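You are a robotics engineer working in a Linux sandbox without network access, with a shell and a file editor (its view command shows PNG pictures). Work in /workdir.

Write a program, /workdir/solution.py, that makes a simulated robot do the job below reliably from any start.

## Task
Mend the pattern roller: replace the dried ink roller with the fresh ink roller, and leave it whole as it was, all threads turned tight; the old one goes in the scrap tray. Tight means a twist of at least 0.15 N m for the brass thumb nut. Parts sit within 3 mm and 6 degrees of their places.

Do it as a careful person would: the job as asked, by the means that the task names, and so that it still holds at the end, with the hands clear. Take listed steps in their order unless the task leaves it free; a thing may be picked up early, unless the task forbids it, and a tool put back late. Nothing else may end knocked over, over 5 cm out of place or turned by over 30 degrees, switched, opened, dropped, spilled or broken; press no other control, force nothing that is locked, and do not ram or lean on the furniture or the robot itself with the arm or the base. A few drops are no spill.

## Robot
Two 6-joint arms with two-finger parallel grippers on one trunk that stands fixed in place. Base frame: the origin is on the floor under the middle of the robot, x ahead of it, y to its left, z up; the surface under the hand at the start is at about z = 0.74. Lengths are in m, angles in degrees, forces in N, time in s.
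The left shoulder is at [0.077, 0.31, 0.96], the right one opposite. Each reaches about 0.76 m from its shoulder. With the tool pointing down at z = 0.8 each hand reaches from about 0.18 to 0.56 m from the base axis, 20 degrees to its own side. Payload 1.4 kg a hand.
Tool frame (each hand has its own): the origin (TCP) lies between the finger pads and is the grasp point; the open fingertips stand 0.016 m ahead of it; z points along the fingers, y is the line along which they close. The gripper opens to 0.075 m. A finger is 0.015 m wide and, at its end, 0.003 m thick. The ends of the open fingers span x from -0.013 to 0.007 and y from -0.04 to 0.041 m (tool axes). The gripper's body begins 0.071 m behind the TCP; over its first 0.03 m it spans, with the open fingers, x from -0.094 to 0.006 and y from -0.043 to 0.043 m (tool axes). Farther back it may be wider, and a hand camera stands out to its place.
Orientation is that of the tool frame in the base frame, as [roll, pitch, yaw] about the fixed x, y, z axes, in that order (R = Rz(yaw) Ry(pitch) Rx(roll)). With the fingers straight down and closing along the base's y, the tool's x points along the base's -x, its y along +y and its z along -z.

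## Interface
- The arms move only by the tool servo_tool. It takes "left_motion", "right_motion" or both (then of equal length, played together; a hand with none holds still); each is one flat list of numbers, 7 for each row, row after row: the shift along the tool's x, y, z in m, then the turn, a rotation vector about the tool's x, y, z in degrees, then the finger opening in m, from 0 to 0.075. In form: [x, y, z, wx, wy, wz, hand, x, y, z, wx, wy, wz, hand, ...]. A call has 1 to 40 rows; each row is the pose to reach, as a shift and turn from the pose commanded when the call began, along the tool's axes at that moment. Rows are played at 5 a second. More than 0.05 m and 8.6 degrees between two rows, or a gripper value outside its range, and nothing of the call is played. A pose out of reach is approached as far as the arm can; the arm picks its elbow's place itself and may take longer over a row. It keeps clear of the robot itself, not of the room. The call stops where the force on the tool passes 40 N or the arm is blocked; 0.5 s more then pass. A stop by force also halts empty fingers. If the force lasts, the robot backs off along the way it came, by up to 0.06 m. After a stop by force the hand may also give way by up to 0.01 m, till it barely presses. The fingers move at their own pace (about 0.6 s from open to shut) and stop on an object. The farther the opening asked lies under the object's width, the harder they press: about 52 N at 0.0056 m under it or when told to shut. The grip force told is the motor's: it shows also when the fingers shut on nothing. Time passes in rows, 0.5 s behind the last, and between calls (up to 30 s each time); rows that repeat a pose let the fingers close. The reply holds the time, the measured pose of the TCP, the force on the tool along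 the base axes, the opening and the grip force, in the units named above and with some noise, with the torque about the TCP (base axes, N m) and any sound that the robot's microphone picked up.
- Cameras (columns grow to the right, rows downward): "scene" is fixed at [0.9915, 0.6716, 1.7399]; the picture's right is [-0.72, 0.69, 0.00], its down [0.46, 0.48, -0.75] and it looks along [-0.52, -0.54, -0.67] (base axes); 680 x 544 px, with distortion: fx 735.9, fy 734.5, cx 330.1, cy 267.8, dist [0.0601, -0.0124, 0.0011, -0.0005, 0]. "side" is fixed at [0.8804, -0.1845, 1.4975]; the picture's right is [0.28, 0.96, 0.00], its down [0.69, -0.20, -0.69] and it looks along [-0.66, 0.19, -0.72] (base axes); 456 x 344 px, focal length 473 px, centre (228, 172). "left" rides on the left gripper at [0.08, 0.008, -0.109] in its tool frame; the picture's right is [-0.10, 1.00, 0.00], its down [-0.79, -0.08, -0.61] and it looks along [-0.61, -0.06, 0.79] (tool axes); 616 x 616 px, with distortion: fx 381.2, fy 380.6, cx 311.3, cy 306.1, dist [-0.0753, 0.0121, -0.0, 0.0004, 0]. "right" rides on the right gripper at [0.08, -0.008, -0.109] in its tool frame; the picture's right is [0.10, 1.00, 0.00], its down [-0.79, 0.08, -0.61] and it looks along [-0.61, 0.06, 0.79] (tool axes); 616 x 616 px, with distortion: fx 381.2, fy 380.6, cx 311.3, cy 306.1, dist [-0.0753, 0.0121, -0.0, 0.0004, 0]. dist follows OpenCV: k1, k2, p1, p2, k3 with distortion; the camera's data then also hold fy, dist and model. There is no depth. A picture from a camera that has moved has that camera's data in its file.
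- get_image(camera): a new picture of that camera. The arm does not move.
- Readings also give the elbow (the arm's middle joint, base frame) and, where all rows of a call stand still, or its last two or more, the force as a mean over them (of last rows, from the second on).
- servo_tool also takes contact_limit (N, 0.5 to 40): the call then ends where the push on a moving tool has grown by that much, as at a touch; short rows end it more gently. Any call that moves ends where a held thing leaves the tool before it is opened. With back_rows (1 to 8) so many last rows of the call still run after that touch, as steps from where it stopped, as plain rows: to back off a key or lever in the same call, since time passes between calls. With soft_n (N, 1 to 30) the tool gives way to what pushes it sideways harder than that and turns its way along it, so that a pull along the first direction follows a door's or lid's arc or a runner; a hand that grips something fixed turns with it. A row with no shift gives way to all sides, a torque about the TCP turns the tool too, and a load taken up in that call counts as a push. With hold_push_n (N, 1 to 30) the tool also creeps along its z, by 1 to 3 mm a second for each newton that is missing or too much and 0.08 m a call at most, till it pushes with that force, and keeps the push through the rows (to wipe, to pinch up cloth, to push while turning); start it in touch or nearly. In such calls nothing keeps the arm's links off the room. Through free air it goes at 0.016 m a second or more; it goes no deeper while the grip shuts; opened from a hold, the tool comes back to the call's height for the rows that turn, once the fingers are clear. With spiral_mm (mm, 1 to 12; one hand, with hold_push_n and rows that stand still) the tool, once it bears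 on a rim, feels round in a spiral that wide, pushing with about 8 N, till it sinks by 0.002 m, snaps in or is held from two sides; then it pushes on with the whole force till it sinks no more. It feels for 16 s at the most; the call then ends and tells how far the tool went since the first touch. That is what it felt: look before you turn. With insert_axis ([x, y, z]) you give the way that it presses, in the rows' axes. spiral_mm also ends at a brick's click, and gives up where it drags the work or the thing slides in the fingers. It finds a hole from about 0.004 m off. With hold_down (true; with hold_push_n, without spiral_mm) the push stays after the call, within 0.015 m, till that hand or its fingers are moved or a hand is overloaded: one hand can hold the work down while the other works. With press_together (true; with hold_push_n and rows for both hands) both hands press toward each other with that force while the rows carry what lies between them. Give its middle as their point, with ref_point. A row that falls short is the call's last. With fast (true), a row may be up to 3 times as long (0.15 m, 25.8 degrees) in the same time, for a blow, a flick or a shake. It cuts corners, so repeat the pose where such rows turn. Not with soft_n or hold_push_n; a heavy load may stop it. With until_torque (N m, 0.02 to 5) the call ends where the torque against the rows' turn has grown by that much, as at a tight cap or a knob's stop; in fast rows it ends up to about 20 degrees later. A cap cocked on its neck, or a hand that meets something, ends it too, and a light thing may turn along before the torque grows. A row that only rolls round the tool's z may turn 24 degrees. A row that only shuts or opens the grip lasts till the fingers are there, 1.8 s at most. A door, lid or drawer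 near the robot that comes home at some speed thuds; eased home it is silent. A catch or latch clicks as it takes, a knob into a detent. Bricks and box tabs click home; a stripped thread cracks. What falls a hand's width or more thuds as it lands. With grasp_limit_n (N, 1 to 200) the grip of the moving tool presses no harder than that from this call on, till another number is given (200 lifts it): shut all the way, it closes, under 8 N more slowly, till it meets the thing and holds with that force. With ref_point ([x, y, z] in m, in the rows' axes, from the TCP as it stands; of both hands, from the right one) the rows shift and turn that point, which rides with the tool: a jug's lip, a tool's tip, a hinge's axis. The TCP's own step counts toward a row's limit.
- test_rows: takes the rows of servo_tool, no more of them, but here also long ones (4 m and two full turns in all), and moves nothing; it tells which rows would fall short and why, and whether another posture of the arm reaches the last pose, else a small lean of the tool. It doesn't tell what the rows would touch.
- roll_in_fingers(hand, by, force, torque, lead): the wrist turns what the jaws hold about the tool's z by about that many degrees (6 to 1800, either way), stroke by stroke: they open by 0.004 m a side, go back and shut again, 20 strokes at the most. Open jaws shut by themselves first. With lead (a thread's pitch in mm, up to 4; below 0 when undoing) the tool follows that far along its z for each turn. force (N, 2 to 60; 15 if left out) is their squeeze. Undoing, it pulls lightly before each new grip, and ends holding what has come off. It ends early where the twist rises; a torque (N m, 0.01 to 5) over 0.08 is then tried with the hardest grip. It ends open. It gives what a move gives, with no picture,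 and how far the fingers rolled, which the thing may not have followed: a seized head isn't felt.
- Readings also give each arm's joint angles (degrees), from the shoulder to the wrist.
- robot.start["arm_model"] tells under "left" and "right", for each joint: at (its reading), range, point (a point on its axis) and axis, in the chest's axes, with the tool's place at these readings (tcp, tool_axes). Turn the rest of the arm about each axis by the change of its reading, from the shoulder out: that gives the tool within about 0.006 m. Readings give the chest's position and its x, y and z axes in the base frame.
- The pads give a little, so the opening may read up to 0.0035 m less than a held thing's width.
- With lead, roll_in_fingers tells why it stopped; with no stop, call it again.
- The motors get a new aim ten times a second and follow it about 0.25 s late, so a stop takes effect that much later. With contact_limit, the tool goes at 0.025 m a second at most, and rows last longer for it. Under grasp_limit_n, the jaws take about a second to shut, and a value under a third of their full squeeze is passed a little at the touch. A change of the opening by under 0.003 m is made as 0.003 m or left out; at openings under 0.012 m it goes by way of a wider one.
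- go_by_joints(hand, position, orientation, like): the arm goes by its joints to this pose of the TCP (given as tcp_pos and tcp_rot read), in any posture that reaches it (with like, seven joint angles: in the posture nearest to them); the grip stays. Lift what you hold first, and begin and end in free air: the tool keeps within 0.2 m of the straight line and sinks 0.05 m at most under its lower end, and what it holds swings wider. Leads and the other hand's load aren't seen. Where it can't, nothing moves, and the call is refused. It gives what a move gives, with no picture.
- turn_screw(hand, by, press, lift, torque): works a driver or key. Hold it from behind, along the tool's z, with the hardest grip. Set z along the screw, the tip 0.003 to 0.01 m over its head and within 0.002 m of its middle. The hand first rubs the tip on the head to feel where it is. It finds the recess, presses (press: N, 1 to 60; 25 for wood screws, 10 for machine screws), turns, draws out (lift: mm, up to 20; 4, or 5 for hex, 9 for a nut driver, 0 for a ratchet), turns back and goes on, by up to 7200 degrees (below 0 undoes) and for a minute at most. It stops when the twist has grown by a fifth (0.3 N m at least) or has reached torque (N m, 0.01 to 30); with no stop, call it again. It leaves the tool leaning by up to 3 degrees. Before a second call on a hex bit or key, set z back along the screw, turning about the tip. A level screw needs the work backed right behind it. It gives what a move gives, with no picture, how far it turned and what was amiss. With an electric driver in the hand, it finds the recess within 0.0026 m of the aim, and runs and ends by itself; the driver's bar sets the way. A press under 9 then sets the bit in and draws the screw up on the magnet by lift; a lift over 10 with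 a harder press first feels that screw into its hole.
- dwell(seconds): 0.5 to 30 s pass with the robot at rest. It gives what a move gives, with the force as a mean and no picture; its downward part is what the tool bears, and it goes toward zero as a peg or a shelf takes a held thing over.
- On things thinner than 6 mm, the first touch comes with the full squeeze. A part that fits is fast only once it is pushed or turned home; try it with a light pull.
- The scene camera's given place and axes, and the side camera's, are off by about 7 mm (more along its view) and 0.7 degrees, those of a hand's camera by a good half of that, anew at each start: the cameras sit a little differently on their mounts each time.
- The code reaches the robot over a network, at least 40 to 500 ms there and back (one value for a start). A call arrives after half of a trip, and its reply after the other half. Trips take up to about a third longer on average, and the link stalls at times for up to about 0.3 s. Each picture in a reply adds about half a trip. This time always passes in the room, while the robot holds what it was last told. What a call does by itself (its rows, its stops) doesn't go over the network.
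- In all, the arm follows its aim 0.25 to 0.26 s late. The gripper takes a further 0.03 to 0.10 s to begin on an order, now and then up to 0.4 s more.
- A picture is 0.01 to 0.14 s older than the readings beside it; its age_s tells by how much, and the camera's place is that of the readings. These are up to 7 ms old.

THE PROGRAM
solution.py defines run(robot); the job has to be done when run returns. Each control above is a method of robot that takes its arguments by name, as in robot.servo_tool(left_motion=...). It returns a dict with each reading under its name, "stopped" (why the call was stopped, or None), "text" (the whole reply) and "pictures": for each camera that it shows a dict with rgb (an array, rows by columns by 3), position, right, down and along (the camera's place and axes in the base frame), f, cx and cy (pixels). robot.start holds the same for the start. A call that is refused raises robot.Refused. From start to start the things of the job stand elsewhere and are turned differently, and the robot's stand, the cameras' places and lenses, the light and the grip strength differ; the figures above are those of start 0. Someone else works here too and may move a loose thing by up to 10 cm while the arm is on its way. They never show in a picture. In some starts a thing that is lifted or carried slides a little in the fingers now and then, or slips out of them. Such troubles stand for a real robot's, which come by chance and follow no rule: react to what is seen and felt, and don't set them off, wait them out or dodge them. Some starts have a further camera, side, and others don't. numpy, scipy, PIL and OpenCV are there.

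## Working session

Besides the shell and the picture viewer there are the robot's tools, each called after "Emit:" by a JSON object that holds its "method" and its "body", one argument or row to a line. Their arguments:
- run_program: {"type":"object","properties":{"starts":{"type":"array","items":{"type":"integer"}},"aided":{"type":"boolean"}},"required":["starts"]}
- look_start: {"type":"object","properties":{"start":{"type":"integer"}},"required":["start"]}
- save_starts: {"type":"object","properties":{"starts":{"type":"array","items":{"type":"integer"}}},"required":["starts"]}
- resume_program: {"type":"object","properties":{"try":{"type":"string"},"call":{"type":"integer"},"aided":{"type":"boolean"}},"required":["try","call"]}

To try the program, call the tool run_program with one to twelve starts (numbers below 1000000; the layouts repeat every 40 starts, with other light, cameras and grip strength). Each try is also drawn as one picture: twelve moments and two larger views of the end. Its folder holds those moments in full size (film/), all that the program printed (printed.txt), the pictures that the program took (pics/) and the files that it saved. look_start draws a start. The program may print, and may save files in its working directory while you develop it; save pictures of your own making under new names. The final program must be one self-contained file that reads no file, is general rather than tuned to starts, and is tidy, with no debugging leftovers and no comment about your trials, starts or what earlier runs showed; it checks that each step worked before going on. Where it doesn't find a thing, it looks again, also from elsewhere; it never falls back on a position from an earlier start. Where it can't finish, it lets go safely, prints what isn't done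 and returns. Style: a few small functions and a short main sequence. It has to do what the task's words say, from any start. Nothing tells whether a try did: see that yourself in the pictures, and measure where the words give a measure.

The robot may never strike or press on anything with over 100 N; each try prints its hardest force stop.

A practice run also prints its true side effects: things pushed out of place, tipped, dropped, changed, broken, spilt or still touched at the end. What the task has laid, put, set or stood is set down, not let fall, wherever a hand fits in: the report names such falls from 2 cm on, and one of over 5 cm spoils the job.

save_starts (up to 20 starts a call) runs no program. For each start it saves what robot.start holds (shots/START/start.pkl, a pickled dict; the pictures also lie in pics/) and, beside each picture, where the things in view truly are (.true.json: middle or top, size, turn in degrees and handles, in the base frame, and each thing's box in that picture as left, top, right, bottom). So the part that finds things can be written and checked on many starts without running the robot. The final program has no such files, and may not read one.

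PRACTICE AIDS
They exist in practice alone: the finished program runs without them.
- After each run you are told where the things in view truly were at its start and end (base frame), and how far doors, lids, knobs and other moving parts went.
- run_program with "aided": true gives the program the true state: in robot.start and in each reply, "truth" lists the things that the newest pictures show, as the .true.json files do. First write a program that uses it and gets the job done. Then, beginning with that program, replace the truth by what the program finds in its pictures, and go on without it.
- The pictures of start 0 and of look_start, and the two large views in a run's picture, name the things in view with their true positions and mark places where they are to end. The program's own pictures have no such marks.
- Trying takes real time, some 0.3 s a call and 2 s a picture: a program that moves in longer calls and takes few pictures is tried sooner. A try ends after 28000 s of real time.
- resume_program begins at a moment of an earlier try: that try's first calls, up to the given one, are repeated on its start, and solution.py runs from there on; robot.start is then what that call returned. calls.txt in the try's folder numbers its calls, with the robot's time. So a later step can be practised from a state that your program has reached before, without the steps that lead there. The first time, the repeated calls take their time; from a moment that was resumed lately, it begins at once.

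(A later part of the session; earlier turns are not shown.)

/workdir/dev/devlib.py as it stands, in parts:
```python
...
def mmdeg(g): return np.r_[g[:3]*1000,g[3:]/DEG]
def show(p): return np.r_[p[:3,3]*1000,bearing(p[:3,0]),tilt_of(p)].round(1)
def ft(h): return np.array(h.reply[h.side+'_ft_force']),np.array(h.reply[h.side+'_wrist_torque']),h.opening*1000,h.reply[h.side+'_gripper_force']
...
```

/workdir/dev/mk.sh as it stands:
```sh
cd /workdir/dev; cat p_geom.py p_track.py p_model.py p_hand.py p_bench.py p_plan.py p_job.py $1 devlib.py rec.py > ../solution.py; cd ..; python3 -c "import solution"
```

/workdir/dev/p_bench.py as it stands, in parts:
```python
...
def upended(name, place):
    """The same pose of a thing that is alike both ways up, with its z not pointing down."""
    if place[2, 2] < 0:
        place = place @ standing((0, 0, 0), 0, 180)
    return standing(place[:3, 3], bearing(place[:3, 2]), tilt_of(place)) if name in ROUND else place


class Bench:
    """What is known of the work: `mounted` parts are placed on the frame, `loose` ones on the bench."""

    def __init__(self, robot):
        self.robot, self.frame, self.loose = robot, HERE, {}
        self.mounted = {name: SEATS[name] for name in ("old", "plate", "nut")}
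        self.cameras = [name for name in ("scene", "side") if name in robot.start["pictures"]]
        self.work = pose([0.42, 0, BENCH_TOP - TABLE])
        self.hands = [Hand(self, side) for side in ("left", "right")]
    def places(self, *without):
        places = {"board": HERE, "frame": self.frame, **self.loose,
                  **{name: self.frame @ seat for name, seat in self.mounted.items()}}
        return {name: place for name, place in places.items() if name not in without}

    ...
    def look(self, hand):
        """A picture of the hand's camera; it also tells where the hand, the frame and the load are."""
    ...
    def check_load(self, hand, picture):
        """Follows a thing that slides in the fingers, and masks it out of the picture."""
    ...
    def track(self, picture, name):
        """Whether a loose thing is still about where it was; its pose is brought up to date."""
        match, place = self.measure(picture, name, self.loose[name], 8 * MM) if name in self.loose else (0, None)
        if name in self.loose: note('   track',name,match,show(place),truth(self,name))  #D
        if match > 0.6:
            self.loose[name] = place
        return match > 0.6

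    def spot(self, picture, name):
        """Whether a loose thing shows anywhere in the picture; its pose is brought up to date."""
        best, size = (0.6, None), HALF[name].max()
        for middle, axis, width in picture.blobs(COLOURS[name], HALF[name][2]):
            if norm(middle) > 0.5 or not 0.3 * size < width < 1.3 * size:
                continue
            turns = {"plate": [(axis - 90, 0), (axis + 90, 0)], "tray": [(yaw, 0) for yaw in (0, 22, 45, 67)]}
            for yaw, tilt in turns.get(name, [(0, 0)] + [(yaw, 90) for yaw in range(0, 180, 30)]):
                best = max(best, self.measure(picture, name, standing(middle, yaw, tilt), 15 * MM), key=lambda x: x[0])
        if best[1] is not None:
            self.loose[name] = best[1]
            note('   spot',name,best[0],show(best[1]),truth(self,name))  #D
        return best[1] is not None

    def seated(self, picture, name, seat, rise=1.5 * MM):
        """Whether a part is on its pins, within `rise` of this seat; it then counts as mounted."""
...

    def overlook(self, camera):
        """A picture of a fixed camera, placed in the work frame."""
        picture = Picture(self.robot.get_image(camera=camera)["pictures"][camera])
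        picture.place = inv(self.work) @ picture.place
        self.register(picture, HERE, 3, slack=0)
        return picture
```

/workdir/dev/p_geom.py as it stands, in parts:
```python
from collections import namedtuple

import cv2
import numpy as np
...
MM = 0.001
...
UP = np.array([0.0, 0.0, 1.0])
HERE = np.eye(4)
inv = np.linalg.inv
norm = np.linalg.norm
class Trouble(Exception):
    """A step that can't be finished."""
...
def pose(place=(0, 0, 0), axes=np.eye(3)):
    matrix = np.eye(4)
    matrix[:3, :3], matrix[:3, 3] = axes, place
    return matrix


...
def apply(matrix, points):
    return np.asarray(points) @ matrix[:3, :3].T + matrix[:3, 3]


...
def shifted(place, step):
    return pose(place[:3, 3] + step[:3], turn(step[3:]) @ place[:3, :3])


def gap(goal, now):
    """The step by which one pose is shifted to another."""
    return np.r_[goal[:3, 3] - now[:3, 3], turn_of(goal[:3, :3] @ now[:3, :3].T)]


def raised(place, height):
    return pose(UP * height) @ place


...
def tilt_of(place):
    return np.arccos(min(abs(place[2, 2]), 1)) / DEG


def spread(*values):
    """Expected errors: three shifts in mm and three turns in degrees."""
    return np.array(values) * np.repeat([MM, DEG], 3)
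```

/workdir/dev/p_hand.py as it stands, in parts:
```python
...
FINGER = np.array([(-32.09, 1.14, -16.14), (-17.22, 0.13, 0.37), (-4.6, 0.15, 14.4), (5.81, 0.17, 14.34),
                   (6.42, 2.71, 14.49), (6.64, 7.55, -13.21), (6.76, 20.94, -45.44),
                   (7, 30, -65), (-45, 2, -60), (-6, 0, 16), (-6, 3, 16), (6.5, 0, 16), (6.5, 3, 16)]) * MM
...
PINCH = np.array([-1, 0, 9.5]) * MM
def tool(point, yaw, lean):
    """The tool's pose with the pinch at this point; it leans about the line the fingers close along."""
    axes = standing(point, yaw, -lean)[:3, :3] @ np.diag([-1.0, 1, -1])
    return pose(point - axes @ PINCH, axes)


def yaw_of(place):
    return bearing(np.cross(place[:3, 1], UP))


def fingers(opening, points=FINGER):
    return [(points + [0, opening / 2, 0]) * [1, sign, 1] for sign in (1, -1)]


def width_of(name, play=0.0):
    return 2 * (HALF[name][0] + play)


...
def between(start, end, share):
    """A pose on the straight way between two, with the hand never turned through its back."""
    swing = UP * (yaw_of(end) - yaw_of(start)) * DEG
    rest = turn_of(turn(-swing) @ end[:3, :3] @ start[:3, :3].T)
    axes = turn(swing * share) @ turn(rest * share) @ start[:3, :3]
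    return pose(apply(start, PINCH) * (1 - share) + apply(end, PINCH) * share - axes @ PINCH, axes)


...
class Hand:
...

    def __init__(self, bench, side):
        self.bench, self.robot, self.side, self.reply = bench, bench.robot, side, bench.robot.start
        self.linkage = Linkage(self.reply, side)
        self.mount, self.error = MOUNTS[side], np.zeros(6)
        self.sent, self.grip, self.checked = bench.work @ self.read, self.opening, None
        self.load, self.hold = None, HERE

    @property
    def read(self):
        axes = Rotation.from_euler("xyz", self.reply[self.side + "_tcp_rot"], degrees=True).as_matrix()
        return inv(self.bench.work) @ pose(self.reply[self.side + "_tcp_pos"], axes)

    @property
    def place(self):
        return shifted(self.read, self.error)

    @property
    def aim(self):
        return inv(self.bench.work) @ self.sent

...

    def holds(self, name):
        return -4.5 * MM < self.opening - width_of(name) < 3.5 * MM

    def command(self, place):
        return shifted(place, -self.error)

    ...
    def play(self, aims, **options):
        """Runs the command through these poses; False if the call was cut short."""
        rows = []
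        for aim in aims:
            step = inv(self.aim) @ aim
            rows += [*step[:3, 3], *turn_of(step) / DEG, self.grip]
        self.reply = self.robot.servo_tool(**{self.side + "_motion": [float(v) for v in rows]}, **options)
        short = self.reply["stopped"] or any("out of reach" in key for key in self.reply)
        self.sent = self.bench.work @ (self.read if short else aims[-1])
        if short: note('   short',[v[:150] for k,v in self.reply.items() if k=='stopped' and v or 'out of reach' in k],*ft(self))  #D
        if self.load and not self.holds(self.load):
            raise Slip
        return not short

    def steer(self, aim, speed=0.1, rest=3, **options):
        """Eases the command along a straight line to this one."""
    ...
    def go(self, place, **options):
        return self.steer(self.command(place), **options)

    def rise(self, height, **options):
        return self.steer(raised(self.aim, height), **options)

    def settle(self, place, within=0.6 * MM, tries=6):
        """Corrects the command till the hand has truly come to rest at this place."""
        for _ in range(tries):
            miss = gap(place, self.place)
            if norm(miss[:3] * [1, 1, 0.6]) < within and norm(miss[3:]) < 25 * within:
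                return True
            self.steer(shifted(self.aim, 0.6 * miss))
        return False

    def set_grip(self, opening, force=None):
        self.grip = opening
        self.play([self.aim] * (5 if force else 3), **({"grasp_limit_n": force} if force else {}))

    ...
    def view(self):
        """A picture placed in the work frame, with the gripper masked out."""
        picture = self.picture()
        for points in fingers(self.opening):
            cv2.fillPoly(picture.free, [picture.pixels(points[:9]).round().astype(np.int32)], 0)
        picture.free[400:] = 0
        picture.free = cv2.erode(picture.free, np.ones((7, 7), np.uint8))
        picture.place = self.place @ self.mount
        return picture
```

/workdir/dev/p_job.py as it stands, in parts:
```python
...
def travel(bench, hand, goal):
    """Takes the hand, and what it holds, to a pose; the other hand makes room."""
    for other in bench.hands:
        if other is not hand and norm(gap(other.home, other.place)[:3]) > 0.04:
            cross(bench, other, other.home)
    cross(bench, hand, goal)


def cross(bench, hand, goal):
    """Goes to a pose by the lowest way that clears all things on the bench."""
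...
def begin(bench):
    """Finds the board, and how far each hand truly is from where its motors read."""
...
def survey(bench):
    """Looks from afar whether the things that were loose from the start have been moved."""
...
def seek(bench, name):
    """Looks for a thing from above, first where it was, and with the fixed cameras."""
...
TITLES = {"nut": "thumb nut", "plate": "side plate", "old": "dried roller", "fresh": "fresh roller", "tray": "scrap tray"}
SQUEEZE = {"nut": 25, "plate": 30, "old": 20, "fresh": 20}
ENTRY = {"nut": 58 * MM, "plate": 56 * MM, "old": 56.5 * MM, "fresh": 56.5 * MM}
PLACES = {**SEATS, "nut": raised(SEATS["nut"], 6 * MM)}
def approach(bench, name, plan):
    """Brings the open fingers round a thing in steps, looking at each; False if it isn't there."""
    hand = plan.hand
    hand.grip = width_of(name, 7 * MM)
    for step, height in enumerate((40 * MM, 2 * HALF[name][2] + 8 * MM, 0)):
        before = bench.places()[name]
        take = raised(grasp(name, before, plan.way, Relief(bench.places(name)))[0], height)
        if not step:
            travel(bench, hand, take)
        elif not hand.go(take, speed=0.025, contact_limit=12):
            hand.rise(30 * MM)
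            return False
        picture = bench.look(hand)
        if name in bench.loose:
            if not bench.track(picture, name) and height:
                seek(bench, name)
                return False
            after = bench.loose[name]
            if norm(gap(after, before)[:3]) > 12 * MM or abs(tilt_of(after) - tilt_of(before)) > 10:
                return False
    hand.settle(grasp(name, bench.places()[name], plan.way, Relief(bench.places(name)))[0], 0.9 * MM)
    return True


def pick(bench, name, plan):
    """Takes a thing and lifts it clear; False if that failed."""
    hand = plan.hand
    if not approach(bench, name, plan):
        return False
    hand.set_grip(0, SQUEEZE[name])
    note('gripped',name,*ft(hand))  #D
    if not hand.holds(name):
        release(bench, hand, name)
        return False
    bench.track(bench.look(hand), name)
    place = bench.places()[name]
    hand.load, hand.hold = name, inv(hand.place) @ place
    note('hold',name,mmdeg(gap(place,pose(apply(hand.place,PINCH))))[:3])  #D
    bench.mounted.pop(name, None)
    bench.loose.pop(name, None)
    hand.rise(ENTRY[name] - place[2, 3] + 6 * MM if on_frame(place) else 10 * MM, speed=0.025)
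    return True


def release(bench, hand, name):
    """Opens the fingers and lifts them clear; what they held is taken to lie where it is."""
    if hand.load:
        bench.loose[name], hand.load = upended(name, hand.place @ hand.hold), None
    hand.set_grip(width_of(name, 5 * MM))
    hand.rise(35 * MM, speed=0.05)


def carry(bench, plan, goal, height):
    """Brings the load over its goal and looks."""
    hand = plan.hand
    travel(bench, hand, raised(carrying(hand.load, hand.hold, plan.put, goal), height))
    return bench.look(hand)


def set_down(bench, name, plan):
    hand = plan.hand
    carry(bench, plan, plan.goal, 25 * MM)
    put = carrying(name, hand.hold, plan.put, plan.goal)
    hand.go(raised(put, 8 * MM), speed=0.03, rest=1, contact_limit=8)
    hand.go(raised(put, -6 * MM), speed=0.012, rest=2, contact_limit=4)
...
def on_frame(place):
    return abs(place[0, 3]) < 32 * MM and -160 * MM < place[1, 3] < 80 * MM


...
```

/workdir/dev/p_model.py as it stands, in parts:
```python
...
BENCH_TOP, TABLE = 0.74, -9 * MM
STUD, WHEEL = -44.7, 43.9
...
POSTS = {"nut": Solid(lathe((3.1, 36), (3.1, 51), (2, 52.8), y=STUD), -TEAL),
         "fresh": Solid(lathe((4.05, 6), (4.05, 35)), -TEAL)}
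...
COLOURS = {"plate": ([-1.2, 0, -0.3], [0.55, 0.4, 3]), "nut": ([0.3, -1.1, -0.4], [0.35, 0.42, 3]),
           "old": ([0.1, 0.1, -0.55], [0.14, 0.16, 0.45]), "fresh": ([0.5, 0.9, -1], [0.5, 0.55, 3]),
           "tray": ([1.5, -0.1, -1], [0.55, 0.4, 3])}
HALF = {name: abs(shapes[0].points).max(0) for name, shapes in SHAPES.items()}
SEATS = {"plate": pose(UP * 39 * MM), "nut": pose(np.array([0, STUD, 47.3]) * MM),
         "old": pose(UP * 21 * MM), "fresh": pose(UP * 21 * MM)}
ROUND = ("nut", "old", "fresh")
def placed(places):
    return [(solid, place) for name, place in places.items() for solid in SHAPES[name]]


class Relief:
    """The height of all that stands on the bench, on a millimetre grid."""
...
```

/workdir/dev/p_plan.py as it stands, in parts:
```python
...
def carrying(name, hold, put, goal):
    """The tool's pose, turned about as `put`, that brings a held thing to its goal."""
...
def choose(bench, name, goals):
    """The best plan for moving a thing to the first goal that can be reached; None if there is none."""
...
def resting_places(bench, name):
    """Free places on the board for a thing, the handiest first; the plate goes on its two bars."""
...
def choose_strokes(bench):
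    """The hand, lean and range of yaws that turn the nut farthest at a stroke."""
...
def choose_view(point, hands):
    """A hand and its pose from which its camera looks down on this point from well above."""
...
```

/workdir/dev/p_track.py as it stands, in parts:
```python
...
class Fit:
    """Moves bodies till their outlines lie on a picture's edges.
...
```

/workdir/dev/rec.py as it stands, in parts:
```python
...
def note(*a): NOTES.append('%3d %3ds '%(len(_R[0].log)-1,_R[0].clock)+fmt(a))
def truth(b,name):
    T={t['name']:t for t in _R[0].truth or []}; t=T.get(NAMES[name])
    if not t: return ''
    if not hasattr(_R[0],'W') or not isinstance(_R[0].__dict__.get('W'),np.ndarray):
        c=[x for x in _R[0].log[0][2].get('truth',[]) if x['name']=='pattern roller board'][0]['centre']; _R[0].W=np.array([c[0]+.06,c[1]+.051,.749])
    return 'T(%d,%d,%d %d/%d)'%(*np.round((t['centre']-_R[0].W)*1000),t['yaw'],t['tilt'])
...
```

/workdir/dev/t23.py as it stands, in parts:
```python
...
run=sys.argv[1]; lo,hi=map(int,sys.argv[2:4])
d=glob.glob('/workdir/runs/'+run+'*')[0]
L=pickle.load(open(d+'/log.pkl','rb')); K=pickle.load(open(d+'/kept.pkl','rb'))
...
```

```bash
cd /workdir/dev; python3 - <<'E'
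s=open('p_hand.py').read()
old=s[s.index('        short = self.reply["stopped"]'):s.index('        if short: note(')]
s=s.replace(old,'''        short = self.reply["stopped"] or any("out of reach" in key for key in self.reply)
        aim = self.read if short else aims[-1]
        if "row's line" in str(short):
            path = [self.aim, *aims]
            path = [between(a, b, share) for a, b in zip(path, path[1:]) for share in np.linspace(0, 1, 9)]
            aim = min(path, key=lambda place: norm(gap(place, self.read)[:3]))
        self.sent = self.bench.work @ aim
''')
s=s.replace('''    def settle(self, place, within=0.6 * MM, tries=6):
        """Corrects the command till the hand has truly come to rest at this place."""
        for _ in range(tries):
            miss = gap(place, self.place)
            if norm(miss[:3] * [1, 1, 0.6]) < within and norm(miss[3:]) < 25 * within:
                return True
            self.steer(shifted(self.aim, 0.6 * miss))
        return False
''','''    def swoop(self, aim):
        """Lifts a little and comes down steadily on this command; joints that start from rest stick and jump."""
        lift = [raised(between(self.aim, aim, share), share * 11 * MM) for share in (0.3, 0.7, 1, 1)]
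        self.play(lift + [raised(aim, height * MM) for height in (9.5, 7.5, 5.5, 3.5, 1.5, 0, 0, 0)])

    def settle(self, place, within, tries):
        """Corrects the command till the hand has come to rest near this place."""
        for _ in range(tries):
            miss = gap(place, self.place)
            if norm(miss[:3]) < within and norm(miss[3:]) < 20 * within:
                return
            self.steer(shifted(self.aim, 0.5 * miss))
''')
s=s.replace('''    def holds(self, name):''','''    @property
    def torque(self):
        return self.reply[self.side + "_wrist_torque"][2]

    def holds(self, name):''')
s=s.replace('''        picture.place = self.place @ self.mount
        return picture''','''        picture.place = self.place @ self.mount
        return picture''')
open('p_hand.py','w').write(s)

s=open('p_bench.py').read()
old=s[s.index('        best, size = (0.6, None)'):s.index('            turns = {')]
s=s.replace(old,'''        best, size = (0.6, None), HALF[name].max()
        blobs = [*picture.blobs(COLOURS[name], HALF[name][2]),
                 *(blob for blob in picture.blobs(COLOURS[name], 45 * MM) if on_frame(blob[0]))]
        for middle, axis, width in blobs:
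            if norm(middle) > 0.5 or not 0.3 * size < width < 1.3 * size:
                continue
''')
s=s.replace('''class Bench:''','''def on_frame(point):
    return abs(point[0]) < 32 * MM and -160 * MM < point[1] < 80 * MM


class Bench:''')
s=s.replace('''    def overlook(self''','''    def frame_lifted(self, hand):
        """Whether the frame has come up with the hand's load."""
        picture = hand.view()
        self.check_load(hand, picture)
        frame = placed(self.places("board", *self.loose, *ROUND))
        fit = Fit(picture, [(frame, self.frame, spread(1, 1, 4, 1.5, 1.5, 1))], 16, placed(self.places("frame", "plate")))
        stud = apply(self.frame, SEATS["nut"][:3, 3])
        note('   lifted?',fit.match,(apply(fit.motions[0], stud)-stud)*1000,truth(self,hand.load),truth(self,'frame'))  #D
        return (apply(fit.motions[0], stud) - stud)[2] > 2.5 * MM

    def overlook(self''')
open('p_bench.py','w').write(s)

s=open('p_job.py').read()
a=s.index('def pick('); b=s.index('def release(')
s=s[:a]+'''def pick(bench, name, plan):
    """Takes a thing and lifts it clear; False if that failed."""
    hand = plan.hand
    if not approach(bench, name, plan):
        return False
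    hand.set_grip(0, SQUEEZE[name])
    note('gripped',name,*ft(hand))  #D
    if not hand.holds(name):
        release(hand, name)
        return False
    bench.track(bench.look(hand), name)
    place, start = bench.places()[name], hand.aim
    hand.load, hand.hold = name, inv(hand.place) @ place
    note('hold',name,mmdeg(gap(place,pose(apply(hand.place,PINCH))))[:3])  #D
    seat = bench.mounted.pop(name, None)
    bench.loose.pop(name, None)
    while (hand.place @ hand.hold - place)[2, 3] < 4 * MM and (hand.aim - start)[2, 3] < 15 * MM:
        if not hand.rise(4 * MM, speed=0.02, rest=2):
            break
    if seat is not None and bench.frame_lifted(hand):
        hand.steer(raised(start, -1 * MM), speed=0.01)
        hand.load, bench.mounted[name] = None, seat
        release(hand, name)
        return False
    if on_frame(place[:3, 3]):
        hand.rise(ENTRY[name] + 6 * MM - (hand.place @ hand.hold)[2, 3], speed=0.025, rest=0)
    return True


def release(hand, name):
    """Opens the fingers and lifts them clear; what they held is taken to lie where it is."""
    if hand.load:
        hand.bench.loose[name], hand.load = upended(name, hand.place @ hand.hold), None
    hand.set_grip(width_of(name, 5 * MM))
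    hand.rise(35 * MM, speed=0.05)


def carry(bench, plan, goal, height):
    """Brings the load over its goal and looks."""
    hand = plan.hand
    travel(bench, hand, raised(carrying(hand.load, hand.hold, plan.put, goal), height))
    return bench.look(hand)


def set_down(bench, name, plan):
    """Lowers the load onto its goal till it touches."""
    hand = plan.hand
    carry(bench, plan, plan.goal, 25 * MM)
    put = carrying(name, hand.hold, plan.put, plan.goal)
    hand.go(raised(put, 8 * MM), speed=0.03, rest=1, contact_limit=8)
    hand.go(raised(put, -6 * MM), speed=0.012, rest=2, contact_limit=4)
    note('down',show(hand.place@hand.hold))  #D
    return True


def tray_floor(bench):
    return pose(bench.loose["tray"][:3, 3] + UP * 5 * MM)


def lay_in_tray(bench, name, plan):
    for _ in range(4):
        goal = tray_floor(bench)
        if not bench.track(carry(bench, plan, goal, 25 * MM), "tray"):
            seek(bench, "tray")
        elif norm(gap(tray_floor(bench), goal)[:3]) < 15 * MM:
            return set_down(bench, name, plan._replace(goal=tray_floor(bench)))
    return False


def true_seat(bench, picture, name):
    """A part's seat, moved to where the picture shows its post."""
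    if name not in POSTS:
        return PLACES[name]
    post = Fit(picture, [([(POSTS[name], bench.frame)], bench.frame, spread(0.5, 0.5, 0, 0, 0, 0))], 0,
               placed(bench.places("frame")))
    note('post',post.match,post.seen,mmdeg(gap(post.motions[0]@bench.frame,bench.frame))[:2])  #D
    return inv(bench.frame) @ (post.motions[0] if post.match > 0.5 else HERE) @ bench.frame @ PLACES[name]


def slide_on(bench, name, plan):
    """Lines the load up with its pins by the hand's camera and lowers it onto them; False if it won't go."""
    hand, over = plan.hand, ENTRY[name] - PLACES[name][2, 3]
    seat = true_seat(bench, carry(bench, plan, bench.frame @ PLACES[name], over + 14 * MM), name)
    holes = np.array([[0, y * (name == "plate"), -HALF[name][2]] for y in (STUD * MM, WHEEL * MM)])

    def miss():
        return gap(raised(carrying(name, hand.hold, plan.put, bench.frame @ seat), over + 3 * MM), hand.place)

    def offsets():
        return apply(hand.place @ hand.hold, holes) - apply(bench.frame @ seat, holes)

    aim = shifted(hand.aim, miss())
    for count in range(1, 21):
        hand.swoop(aim)
        bench.look(hand)
        note('  align',mmdeg(miss()),norm(offsets()[:, :2], axis=1)*1000,truth(bench,hand.load))  #D
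        aim = shifted(aim, miss() * max(1 / count, 0.4))
        if norm(offsets()[:, :2], axis=1).max() < (0.6 + 0.05 * count) * MM:
            hand.rise(-offsets()[:, 2].max() - 6 * MM, speed=0.012, contact_limit=6)
            bench.look(hand)
            note('lowered',offsets()[0]*1000,offsets()[1]*1000,*ft(hand),truth(bench,name),truth(bench,'frame'))  #D
            if offsets()[:, 2].max() < 2 * MM:
                return True
            hand.rise(over + 3 * MM - offsets()[:, 2].min(), speed=0.02, rest=0)
    return False


def deliver(bench, name, goals, put, done):
    """Takes a thing to one of its goals, by way of the board if need be, till it is seen to be there."""
    for _ in range(10):
        if name not in bench.places():
            seek(bench, name)
        if done():
            return
        if name == "nut" and name in bench.mounted:
            wind(bench, 1)
        survey(bench)
        origin = bench.places()[name]
        direct = choose(bench, name, goals()) if tilt_of(origin) < 6 or put is not slide_on else None
        plan = direct or choose(bench, name, resting_places(bench, name))
        if plan is None:
            raise Trouble(f"the {TITLES[name]} is out of reach")
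        try:
            if not pick(bench, name, plan):
                continue
            back = plan._replace(put=plan.hand.place, goal=origin)
            if not (put if direct else set_down)(bench, name, plan):
                set_down(bench, name, back)
        except Slip:
            note('SLIP',name,truth(bench,name))  #D
            print(f"The {TITLES[name]} slipped out of the fingers.")
        release(plan.hand, name)
        picture = bench.look(plan.hand)
        if not (put is slide_on and bench.seated(picture, name, PLACES[name]) or bench.track(picture, name)):
            seek(bench, name)
    raise Trouble(f"the {TITLES[name]} could not be brought to its place")


def set_aside(bench, name):
    deliver(bench, name, lambda: resting_places(bench, name), set_down,
            lambda: name in bench.loose and not on_frame(bench.loose[name][:3, 3]))


def scrap(bench, name):
    def in_tray():
        if "tray" not in bench.loose:
            seek(bench, "tray")
        return (abs(apply(inv(bench.loose["tray"]), bench.places()[name][:3, 3])) < [30 * MM, 30 * MM, 14 * MM]).all()

    deliver(bench, name, lambda: [tray_floor(bench)], lay_in_tray, in_tray)


def mount(bench, name):
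    deliver(bench, name, lambda: [bench.frame @ PLACES[name]], slide_on, lambda: name in bench.mounted)


# ---------------------------------------------------------------- the thumb nut

HARDEST = 200
TIGHT, AIMED = 0.15, 0.27


def nut_height(bench, hand):
    """Measures how far the nut has risen on its stud; None if it isn't seen there."""
    if any(bench.seated(bench.look(hand), "nut", bench.mounted["nut"], 3 * MM) for _ in range(2)):
        return bench.mounted["nut"][2, 3] - SEATS["nut"][2, 3]
    return None


def round_nut(bench, yaw, lean, height=0.0):
    middle = bench.places()["nut"][:3, 3]
    place = tool(middle, yaw, lean)
    return raised(place, height + middle[2] - 2.8 * MM - apply(place, FINGER)[:, 2].min())


def swing(hand, lean, start, end, step=8, height=0.0, rest=0, **options):
    """Turns the hand about the nut."""
    yaws = [*np.linspace(start, end, 2 + int(abs(end - start) // step))[1:], *[end] * rest]
    return hand.play([hand.command(round_nut(hand.bench, yaw, lean, height)) for yaw in yaws], **options)


def reach_nut(bench, hand, lean, yaw):
    hand.grip = width_of("nut", 9 * MM)
    travel(bench, hand, round_nut(bench, yaw, lean, 30 * MM))
    bench.look(hand)
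    hand.go(round_nut(bench, yaw, lean, 10 * MM), speed=0.04)


def grip_nut(bench, hand, lean, yaw, squeeze):
    hand.go(round_nut(bench, yaw, lean), speed=0.025, rest=2)
    hand.settle(round_nut(bench, yaw, lean), 1.8 * MM, 2)
    hand.set_grip(0, squeeze)


def wind(bench, sign):
    """Turns the nut up (1) or down (-1) in strokes till it goes no further; True if it is then down."""
    hand, lean, yaws = choose_strokes(bench)
    start, end = yaws[::sign]
    reach_nut(bench, hand, lean, start)
    heights, count = [], int(np.ceil(530 / abs(end - start)))
    for _ in range(12 * count):
        heights.append(nut_height(bench, hand))
        if heights[-1] is None:
            bench.loose["nut"] = bench.frame @ bench.mounted.pop("nut")
            hand.rise(30 * MM)
            seek(bench, "nut")
            return False
        if sign < 0 and heights[-1] < 0.4 * MM:
            return True
        if len(heights) > count and sign * (heights[-1] - heights[-1 - count]) < 0.6 * MM:
            break
        grip_nut(bench, hand, lean, start, HARDEST if sign > 0 else 25)
        before = ft(hand)  #D
        swing(hand, lean, start, end, **({} if sign > 0 else {"until_torque": TIGHT}))
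        note('stroke',yaw_of(hand.place),*before,'->',*ft(hand))  #D
        hand.set_grip(width_of("nut", 9 * MM))
        swing(hand, lean, yaw_of(hand.place), start, 20, 1.5 * MM, rest=3, fast=True)
    if sign > 0 and heights[-1] < 4.5 * MM:
        raise Trouble("the thumb nut does not come undone")
    return heights[-1] < 1.2 * MM


def twists(hand, lean, start, end):
    """Turns clockwise in small steps and gives the torque after each."""
    for yaw in np.arange(start, end + 3, -3):
        swing(hand, lean, yaw, yaw - 3, rest=2)
        note('  twist',float(yaw),yaw_of(hand.place),*ft(hand))  #D
        yield hand.torque


def tighten(bench):
    """Turns the seated nut on with the hardest grip; returns the twist it bore, less the joints' friction."""
    hand, lean, (low, high) = choose_strokes(bench)
    hand.go(round_nut(bench, high, lean, 2 * MM), speed=0.025)
    friction, best = max(np.mean(list(twists(hand, lean, high, high - 21))[1:]), 0), 0
    for _ in range(3):
        swing(hand, lean, yaw_of(hand.place), high, 20, 1.5 * MM, rest=3, fast=True)
        bench.look(hand)
        grip_nut(bench, hand, lean, high, HARDEST)
        readings = [0, 0]
        for torque in twists(hand, lean, high, max(low, high - 120)):
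            readings.append(torque - friction)
            best = max(best, np.mean(readings[-3:]))
            if best > AIMED:
                break
        hand.set_grip(width_of("nut", 9 * MM))
        if best > AIMED:
            break
    hand.rise(30 * MM, speed=0.05)
    note('tight',friction,best,nut_height(bench,hand))  #D
    return best


def fasten(bench):
    for _ in range(3):
        mount(bench, "nut")
        if wind(bench, -1):
            twist_borne = tighten(bench)
            print(f"The thumb nut bears a twist of {twist_borne:.2f} N m.")
            if twist_borne < TIGHT:
                raise Trouble("the thumb nut is not tight")
            return
        set_aside(bench, "nut")
    raise Trouble("the thumb nut does not take its thread")


# ---------------------------------------------------------------- the job

def inspect(bench):
    """A last look at the side plate and into the tray."""
    hand, place = choose_view(np.array([0, -30 * MM, 0]), bench.hands)
    travel(bench, hand, place)
    if not bench.seated(bench.look(hand), "plate", SEATS["plate"], 3 * MM):
        raise Trouble("the side plate does not sit in its place")
    seek(bench, "tray")
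    if not bench.track(bench.look(min(bench.hands, key=lambda hand: norm(hand.place[:2, 3]))), "old"):
        seek(bench, "old")
    scrap(bench, "old")


def withdraw(bench):
    """Sets down whatever is still held and takes the hands away."""
    for hand in bench.hands:
        with suppress(Slip):
            if hand.load:
                hand.rise(TABLE - (hand.place @ hand.hold)[2, 3], speed=0.02, contact_limit=5)
        if hand.opening < 35 * MM:
            release(hand, hand.load or "plate")
        cross(bench, hand, hand.home)


def run(robot):
    bench = Bench(robot)
    try:
        begin(bench)
        set_aside(bench, "nut")
        set_aside(bench, "plate")
        scrap(bench, "old")
        mount(bench, "fresh")
        mount(bench, "plate")
        fasten(bench)
        inspect(bench)
        print("The pattern roller is mended and the dried roller lies in the scrap tray.")
    except (Trouble, robot.Refused) as trouble:
        print(f"Not finished: {trouble}.")
    withdraw(bench)
'''
s=s.replace("Relief(bench.places(name)))[0], 0.9 * MM)","Relief(bench.places(name)))[0], 1.3 * MM, 4)")
open('p_job.py','w').write(s)
s=open('p_geom.py').read()
s=s.replace("from collections import namedtuple\n","from collections import namedtuple\nfrom contextlib import suppress\n")
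open('p_geom.py','w').write(s)
E
./mk.sh; cat > sum.py <<'E'
import sys,glob,re
# short digest of runs: python3 sum.py 015
for d in sorted(glob.glob('/workdir/runs/'+sys.argv[1]+'*')):
    try: N=open(d+'/notes.txt').read().split('\n')
    except Exception: print(d,'no notes'); continue
    print('==',d.split('/')[-1],N[-2][:30],'|',open(d+'/printed.txt').read().strip().replace('\n',' ')[:250])
    out=[];al=0;st=0;bl=0
    for l in N:
        w=l.split()
        if len(w)<3: continue
        k=w[2]
        if k=='align': al+=1
        if k=='BLIND': out.append('BLIND@'+w[0])
        if k=='stroke': st+=1
        elif k in('plan','tight') and st: out.append('%dstrokes'%st); st=0
        if k=='plan': out.append('\n  %s %s %s%s'%(w[0],w[3],w[4][0],re.sub(r'\s+',' ',l[l.index('['):l.index(']')+1])))
        if k=='lowered': out.append('al%d>z%s'%(al,l[l.index('[')+1:l.index(']')].split()[2])); al=0
        if k in('SLIP','SOUND'): out.append(' '.join(w[2:8])+'@'+w[0])
        if k=='short' and 'as much as was asked' not in l and 'torque grew' not in l: out.append('SHORT@'+w[0]+l[l.index('['):][:90])
        if k=='spot': out.append('spot:'+w[3])
        if k=='tight': out.append(' '.join(w[2:]))
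        if k=='lifted?': out.append('lift'+l[l.index('[')+1:l.index(']')].split()[2])
        if k=='load':
            m=[float(x) for x in l[l.index('[')+1:l.index(']')].split()]
            if max(float(w[4]),float(w[5]))>.55 and (max(map(abs,m[:3]))>1 or abs(m[4])>2): out.append('slid(%.1f %.1f %.1f)@%s'%(m[0],m[2],m[4],w[0]))
    print('  '+' '.join(out))
E
```

```text
(no output)
```

Emit:
{"method": "run_program", "body": {
  "starts": [3,1,23,18],
  "aided": true
}}

```text
start 3: the program ran to its end; ended at 881 s after 460 calls; force stops 0; side effects: none; picture: runs/015_start3/film.png
truly, at the start (base frame, m): stamp wheel middle [0.37, 0.095, 0.77], turned -90.0 degrees; fresh ink roller middle [0.253, 0.196, 0.762], turned 151.0 degrees; side plate middle [0.37, 0.049, 0.788], turned -90.0 degrees; brass thumb nut middle [0.37, 0.007, 0.796], turned -90.0 degrees; dried ink roller middle [0.37, 0.051, 0.77], turned -90.0 degrees; roller scrap top [0.295, -0.165, 0.753], turned -90.0 degrees; pattern roller board middle [0.31, 0.0, 0.75], turned -90.0 degrees; roller frame middle [0.37, 0.003, 0.775], turned -90.0 degrees; scrap tray middle [0.295, -0.165, 0.761], turned -90.0 degrees; ink pad middle [0.52, 0.28, 0.748], turned -90.0 degrees; word stamp middle [0.47, -0.23, 0.777], turned -90.0 degrees; craft mat middle [0.52, 0.02, 0.741], turned -90.0 degrees; card offcut middle [0.55, -0.165, 0.741], turned -168.0 degrees; ink pad middle [0.52, 0.42, 0.748], turned -90.0 degrees; word stamp middle [0.47, -0.33, 0.777], turned -90.0 degrees
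truly, at the end (base frame, m): stamp wheel middle [0.37, 0.097, 0.77], turned -89.0 degrees; fresh ink roller middle [0.37, 0.054, 0.77], turned 150.0 degrees; side plate middle [0.371, 0.052, 0.788], turned -90.0 degrees; brass thumb nut middle [0.371, 0.009, 0.799], turned -100.0 degrees; dried ink roller middle [0.298, -0.161, 0.766], turned -89.0 degrees; roller scrap top [0.296, -0.163, 0.753], turned -90.0 degrees; chipboard tag middle [0.445, -0.47, 0.8], turned -90.0 degrees; chipboard tag middle [0.467, -0.47, 0.8], turned -90.0 degrees; chipboard tag middle [0.489, -0.47, 0.8], turned -90.0 degrees; tag rack middle [0.48, -0.47, 0.759], turned -90.0 degrees; word stamp middle [0.47, -0.33, 0.777], turned -90.0 degrees; chipboard tag middle [0.515, -0.47, 0.8], turned -90.0 degrees; ink pad middle [0.52, 0.42, 0.748], turned -90.0 degrees; scrap tray middle [0.296, -0.163, 0.761], turned -90.0 degrees; ink pad middle [0.52, 0.28, 0.748], turned -90.0 degrees; word stamp middle [0.47, -0.23, 0.777], turned -90.0 degrees
truly, parts that move: tag punch lever turns from 0 (shut) to 26 (open) degrees: -0 at the start, -0 to -0 on the way, -0 at the end
The thumb nut bears a twist of 0.07 N m.
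Not finished: the thumb nut is not tight.

start 1: the program ran to its end; ended at 951 s after 576 calls; force stops 0; side effects: none; picture: runs/015_start1/film.png
truly, at the start (base frame, m): stamp wheel middle [0.52, 0.095, 0.77], turned -90.0 degrees; fresh ink roller middle [0.461, 0.198, 0.762], turned -56.0 degrees; side plate middle [0.52, 0.049, 0.788], turned -90.0 degrees; brass thumb nut middle [0.52, 0.007, 0.796], turned -90.0 degrees; dried ink roller middle [0.52, 0.051, 0.77], turned -90.0 degrees; roller scrap top [0.445, -0.165, 0.753], turned -90.0 degrees; scrap tray middle [0.445, -0.165, 0.761], turned -90.0 degrees; pattern roller board middle [0.46, 0.0, 0.75], turned -90.0 degrees; roller frame middle [0.52, 0.003, 0.775], turned -90.0 degrees; word stamp middle [0.62, -0.23, 0.777], turned -90.0 degrees
truly, at the end (base frame, m): stamp wheel middle [0.521, 0.096, 0.77], turned -90.0 degrees; fresh ink roller middle [0.52, 0.052, 0.77], turned -56.0 degrees; side plate middle [0.52, 0.05, 0.788], turned -91.0 degrees; brass thumb nut middle [0.52, 0.007, 0.796], turned -15.0 degrees; dried ink roller middle [0.445, -0.166, 0.766], turned -69.0 degrees; roller scrap top [0.445, -0.165, 0.753], turned -90.0 degrees; scrap tray middle [0.445, -0.165, 0.761], turned -90.0 degrees; chipboard tag middle [0.594, -0.47, 0.8], turned -90.0 degrees; chipboard tag middle [0.616, -0.47, 0.8], turned -90.0 degrees; word stamp middle [0.62, -0.33, 0.777], turned -90.0 degrees; chipboard tag middle [0.638, -0.47, 0.8], turned -90.0 degrees; tag rack middle [0.63, -0.47, 0.759], turned -90.0 degrees
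truly, parts that move: tag punch lever turns from 0 (shut) to 26 (open) degrees: -0 at the start, -0 to -0 on the way, -0 at the end
The thumb nut bears a twist of 0.28 N m.
The pattern roller is mended and the dried roller lies in the scrap tray.

start 23: the program ran to its end; ended at 363 s after 168 calls; force stops 0; side effects: none; picture: runs/015_start23/film.png
truly, at the start (base frame, m): stamp wheel middle [0.37, 0.045, 0.77], turned -90.0 degrees; fresh ink roller middle [0.184, 0.156, 0.755], turned 89.0 degrees; side plate middle [0.37, -0.001, 0.788], turned -90.0 degrees; brass thumb nut middle [0.37, -0.043, 0.796], turned -90.0 degrees; dried ink roller middle [0.37, 0.001, 0.77], turned -90.0 degrees; roller scrap top [0.295, -0.215, 0.753], turned -90.0 degrees; pattern roller board middle [0.31, -0.05, 0.75], turned -90.0 degrees; roller frame middle [0.37, -0.047, 0.775], turned -90.0 degrees; scrap tray middle [0.295, -0.215, 0.761], turned -90.0 degrees; ink pad middle [0.52, 0.23, 0.748], turned -90.0 degrees; word stamp middle [0.47, -0.28, 0.777], turned -90.0 degrees; craft mat middle [0.52, -0.03, 0.741], turned -90.0 degrees; ink pad middle [0.52, 0.37, 0.748], turned -90.0 degrees; card offcut middle [0.55, -0.215, 0.741], turned -168.0 degrees; word stamp middle [0.47, -0.38, 0.777], turned -90.0 degrees
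truly, at the end (base frame, m): stamp wheel middle [0.37, 0.045, 0.77], turned -91.0 degrees; fresh ink roller middle [0.184, 0.156, 0.755], turned 89.0 degrees; side plate middle [0.283, -0.033, 0.76], turned -89.0 degrees; brass thumb nut middle [0.32, -0.107, 0.754], turned -88.0 degrees; dried ink roller middle [0.37, 0.001, 0.77], turned -91.0 degrees; roller scrap top [0.295, -0.215, 0.753], turned -90.0 degrees; chipboard tag middle [0.445, -0.52, 0.8], turned -90.0 degrees; scrap tray middle [0.295, -0.215, 0.761], turned -90.0 degrees; chipboard tag middle [0.467, -0.52, 0.8], turned -90.0 degrees; word stamp middle [0.47, -0.38, 0.777], turned -90.0 degrees; word stamp middle [0.47, -0.28, 0.777], turned -90.0 degrees; tag rack middle [0.48, -0.52, 0.759], turned -90.0 degrees; ink pad middle [0.52, 0.37, 0.748], turned -90.0 degrees; note card middle [0.467, 0.52, 0.741], turned -90.0 degrees; ink pad middle [0.52, 0.23, 0.748], turned -90.0 degrees; marker middle [0.575, -0.33, 0.747], turned -96.0 degrees
truly, parts that move: tag punch lever turns from 0 (shut) to 26 (open) degrees: -0 at the start, -0 to -0 on the way, -0 at the end
The side plate slipped out of the fingers.
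Not finished: the side plate is out of reach.

start 18: the program ran to its end; ended at 404 s after 187 calls; force stops 0; side effects: none; picture: runs/015_start18/film.png
truly, at the start (base frame, m): stamp wheel middle [0.37, 0.095, 0.77], turned -90.0 degrees; fresh ink roller middle [0.42, 0.034, 0.759], turned -109.0 degrees; side plate middle [0.37, 0.049, 0.788], turned -90.0 degrees; brass thumb nut middle [0.37, 0.007, 0.796], turned -90.0 degrees; dried ink roller middle [0.37, 0.051, 0.77], turned -90.0 degrees; roller scrap top [0.251, 0.133, 0.753], turned -61.0 degrees; scrap tray middle [0.251, 0.133, 0.761], turned -61.0 degrees; pattern roller board middle [0.31, 0.0, 0.75], turned -90.0 degrees; roller frame middle [0.37, 0.003, 0.775], turned -90.0 degrees; ink pad middle [0.52, 0.28, 0.748], turned -90.0 degrees; word stamp middle [0.47, -0.23, 0.777], turned -90.0 degrees; craft mat middle [0.52, 0.02, 0.741], turned -90.0 degrees; card offcut middle [0.55, -0.165, 0.741], turned -168.0 degrees; ink pad middle [0.52, 0.42, 0.748], turned -90.0 degrees; word stamp middle [0.47, -0.33, 0.777], turned -90.0 degrees; marker middle [0.575, -0.28, 0.747], turned -96.0 degrees
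truly, at the end (base frame, m): stamp wheel middle [0.37, 0.095, 0.77], turned -89.0 degrees; fresh ink roller middle [0.421, 0.034, 0.759], turned -109.0 degrees; side plate middle [0.326, 0.033, 0.752], turned -88.0 degrees; brass thumb nut middle [0.32, -0.058, 0.754], turned 83.0 degrees; dried ink roller middle [0.253, 0.136, 0.766], turned -89.0 degrees; roller scrap top [0.251, 0.133, 0.753], turned -61.0 degrees; chipboard tag middle [0.444, -0.47, 0.8], turned -90.0 degrees; chipboard tag middle [0.466, -0.47, 0.8], turned -90.0 degrees; chipboard tag middle [0.488, -0.47, 0.8], turned -90.0 degrees; word stamp middle [0.47, -0.33, 0.777], turned -90.0 degrees; tag rack middle [0.48, -0.47, 0.759], turned -90.0 degrees; chipboard tag middle [0.515, -0.47, 0.8], turned -90.0 degrees; scrap tray middle [0.251, 0.133, 0.761], turned -61.0 degrees; ink pad middle [0.52, 0.42, 0.748], turned -90.0 degrees; word stamp middle [0.47, -0.23, 0.777], turned -90.0 degrees; ink pad middle [0.52, 0.28, 0.748], turned -90.0 degrees
truly, parts that move: tag punch lever turns from 0 (shut) to 26 (open) degrees: -0 at the start, -0 to -0 on the way, -0 at the end
The side plate slipped out of the fingers.
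Not finished: the dried roller is out of reach.
```

```bash
cd /workdir; python3 dev/sum.py 015
```

```text
== 015_start1 576 951s real time 1875.71 | The thumb nut bears a twist of 0.28 N m. The pattern roller is mended and the dried roller lies in the scrap tray.
  spot:fresh spot:tray 22strokes 
  159 nut l[-10. 22. 3.6 22. 0. ] lift1.24 
  183 plate l[-90. 29. 5.5 29. 0. ] lift1.21 
  207 old l[-90. 36. 5. 36. 0.] lift0.99 
  237 fresh l[-90. 22. 5. 22. 0.] al5>z28.01 al1>z28.91 al1>z-0.06 
  280 plate l[-90. 29. 1.8 29. 0. ] al2>z0.02 
  306 nut l[-50. 22. 3.6 22. 0. ] al3>z4.93 al3>z-0.44 16strokes tight 0.01 0.28 0.00 spot:tray
== 015_start18 187 403s real time 643.49 | The side plate slipped out of the fingers. Not finished: the dried roller is out of reach.
  spot:fresh spot:tray 13strokes 
  99 nut l[-10. 15. 3.6 15. 0. ] slid(-1.0 -0.8 0.0)@112 lift1.15 
  123 plate r[90. 15. 5.5 15. 0. ] lift2.16 SHORT@142['stopped in row 6 (right hand): the held thing left the tool; the commanded pose is now t SLIP plate T(-44,-18,3 -88/0)@142 spot:plate 
  149 old l[-90. 15. 5. 15. 0.] lift0.73 spot:old
== 015_start23 168 362s real time 570.61 | The side plate slipped out of the fingers. Not finished: the side plate is out of reach.
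  spot:fresh spot:tray 16strokes 
  114 nut l[10. 15. 3.6 15. 0. ] lift0.76 
  139 plate r[90. 15. 5.5 15. 0. ] lift-0.54 SHORT@157['stopped in row 10 (right hand): the held thing left the tool; the commanded pose is now  SLIP plate T(-87,-34,11 -89/0)@157 spot:plate
== 015_start3 460 880s real time 1733.36 | The thumb nut bears a twist of 0.07 N m. Not finished: the thumb nut is not tight.
  spot:fresh spot:tray 14strokes 
  101 nut l[-10. 15. 3.6 15. 0. ] lift0.85 
  124 plate r[90. 15. 5.5 15. 0. ] lift2.32 
  150 old l[-90. 15. 5. 15. 0.] lift0.62 
  179 fresh l[-90. 15. 5. 15. 0.] al2>z-0.23 
  206 plate r[90. 15. 5.5 15. 0. ] al7>z-0.07 
  245 nut l[-10. 15. 3.6 15. 0. ] al2>z0.46 4strokes tight 0.00 0.07 None
```

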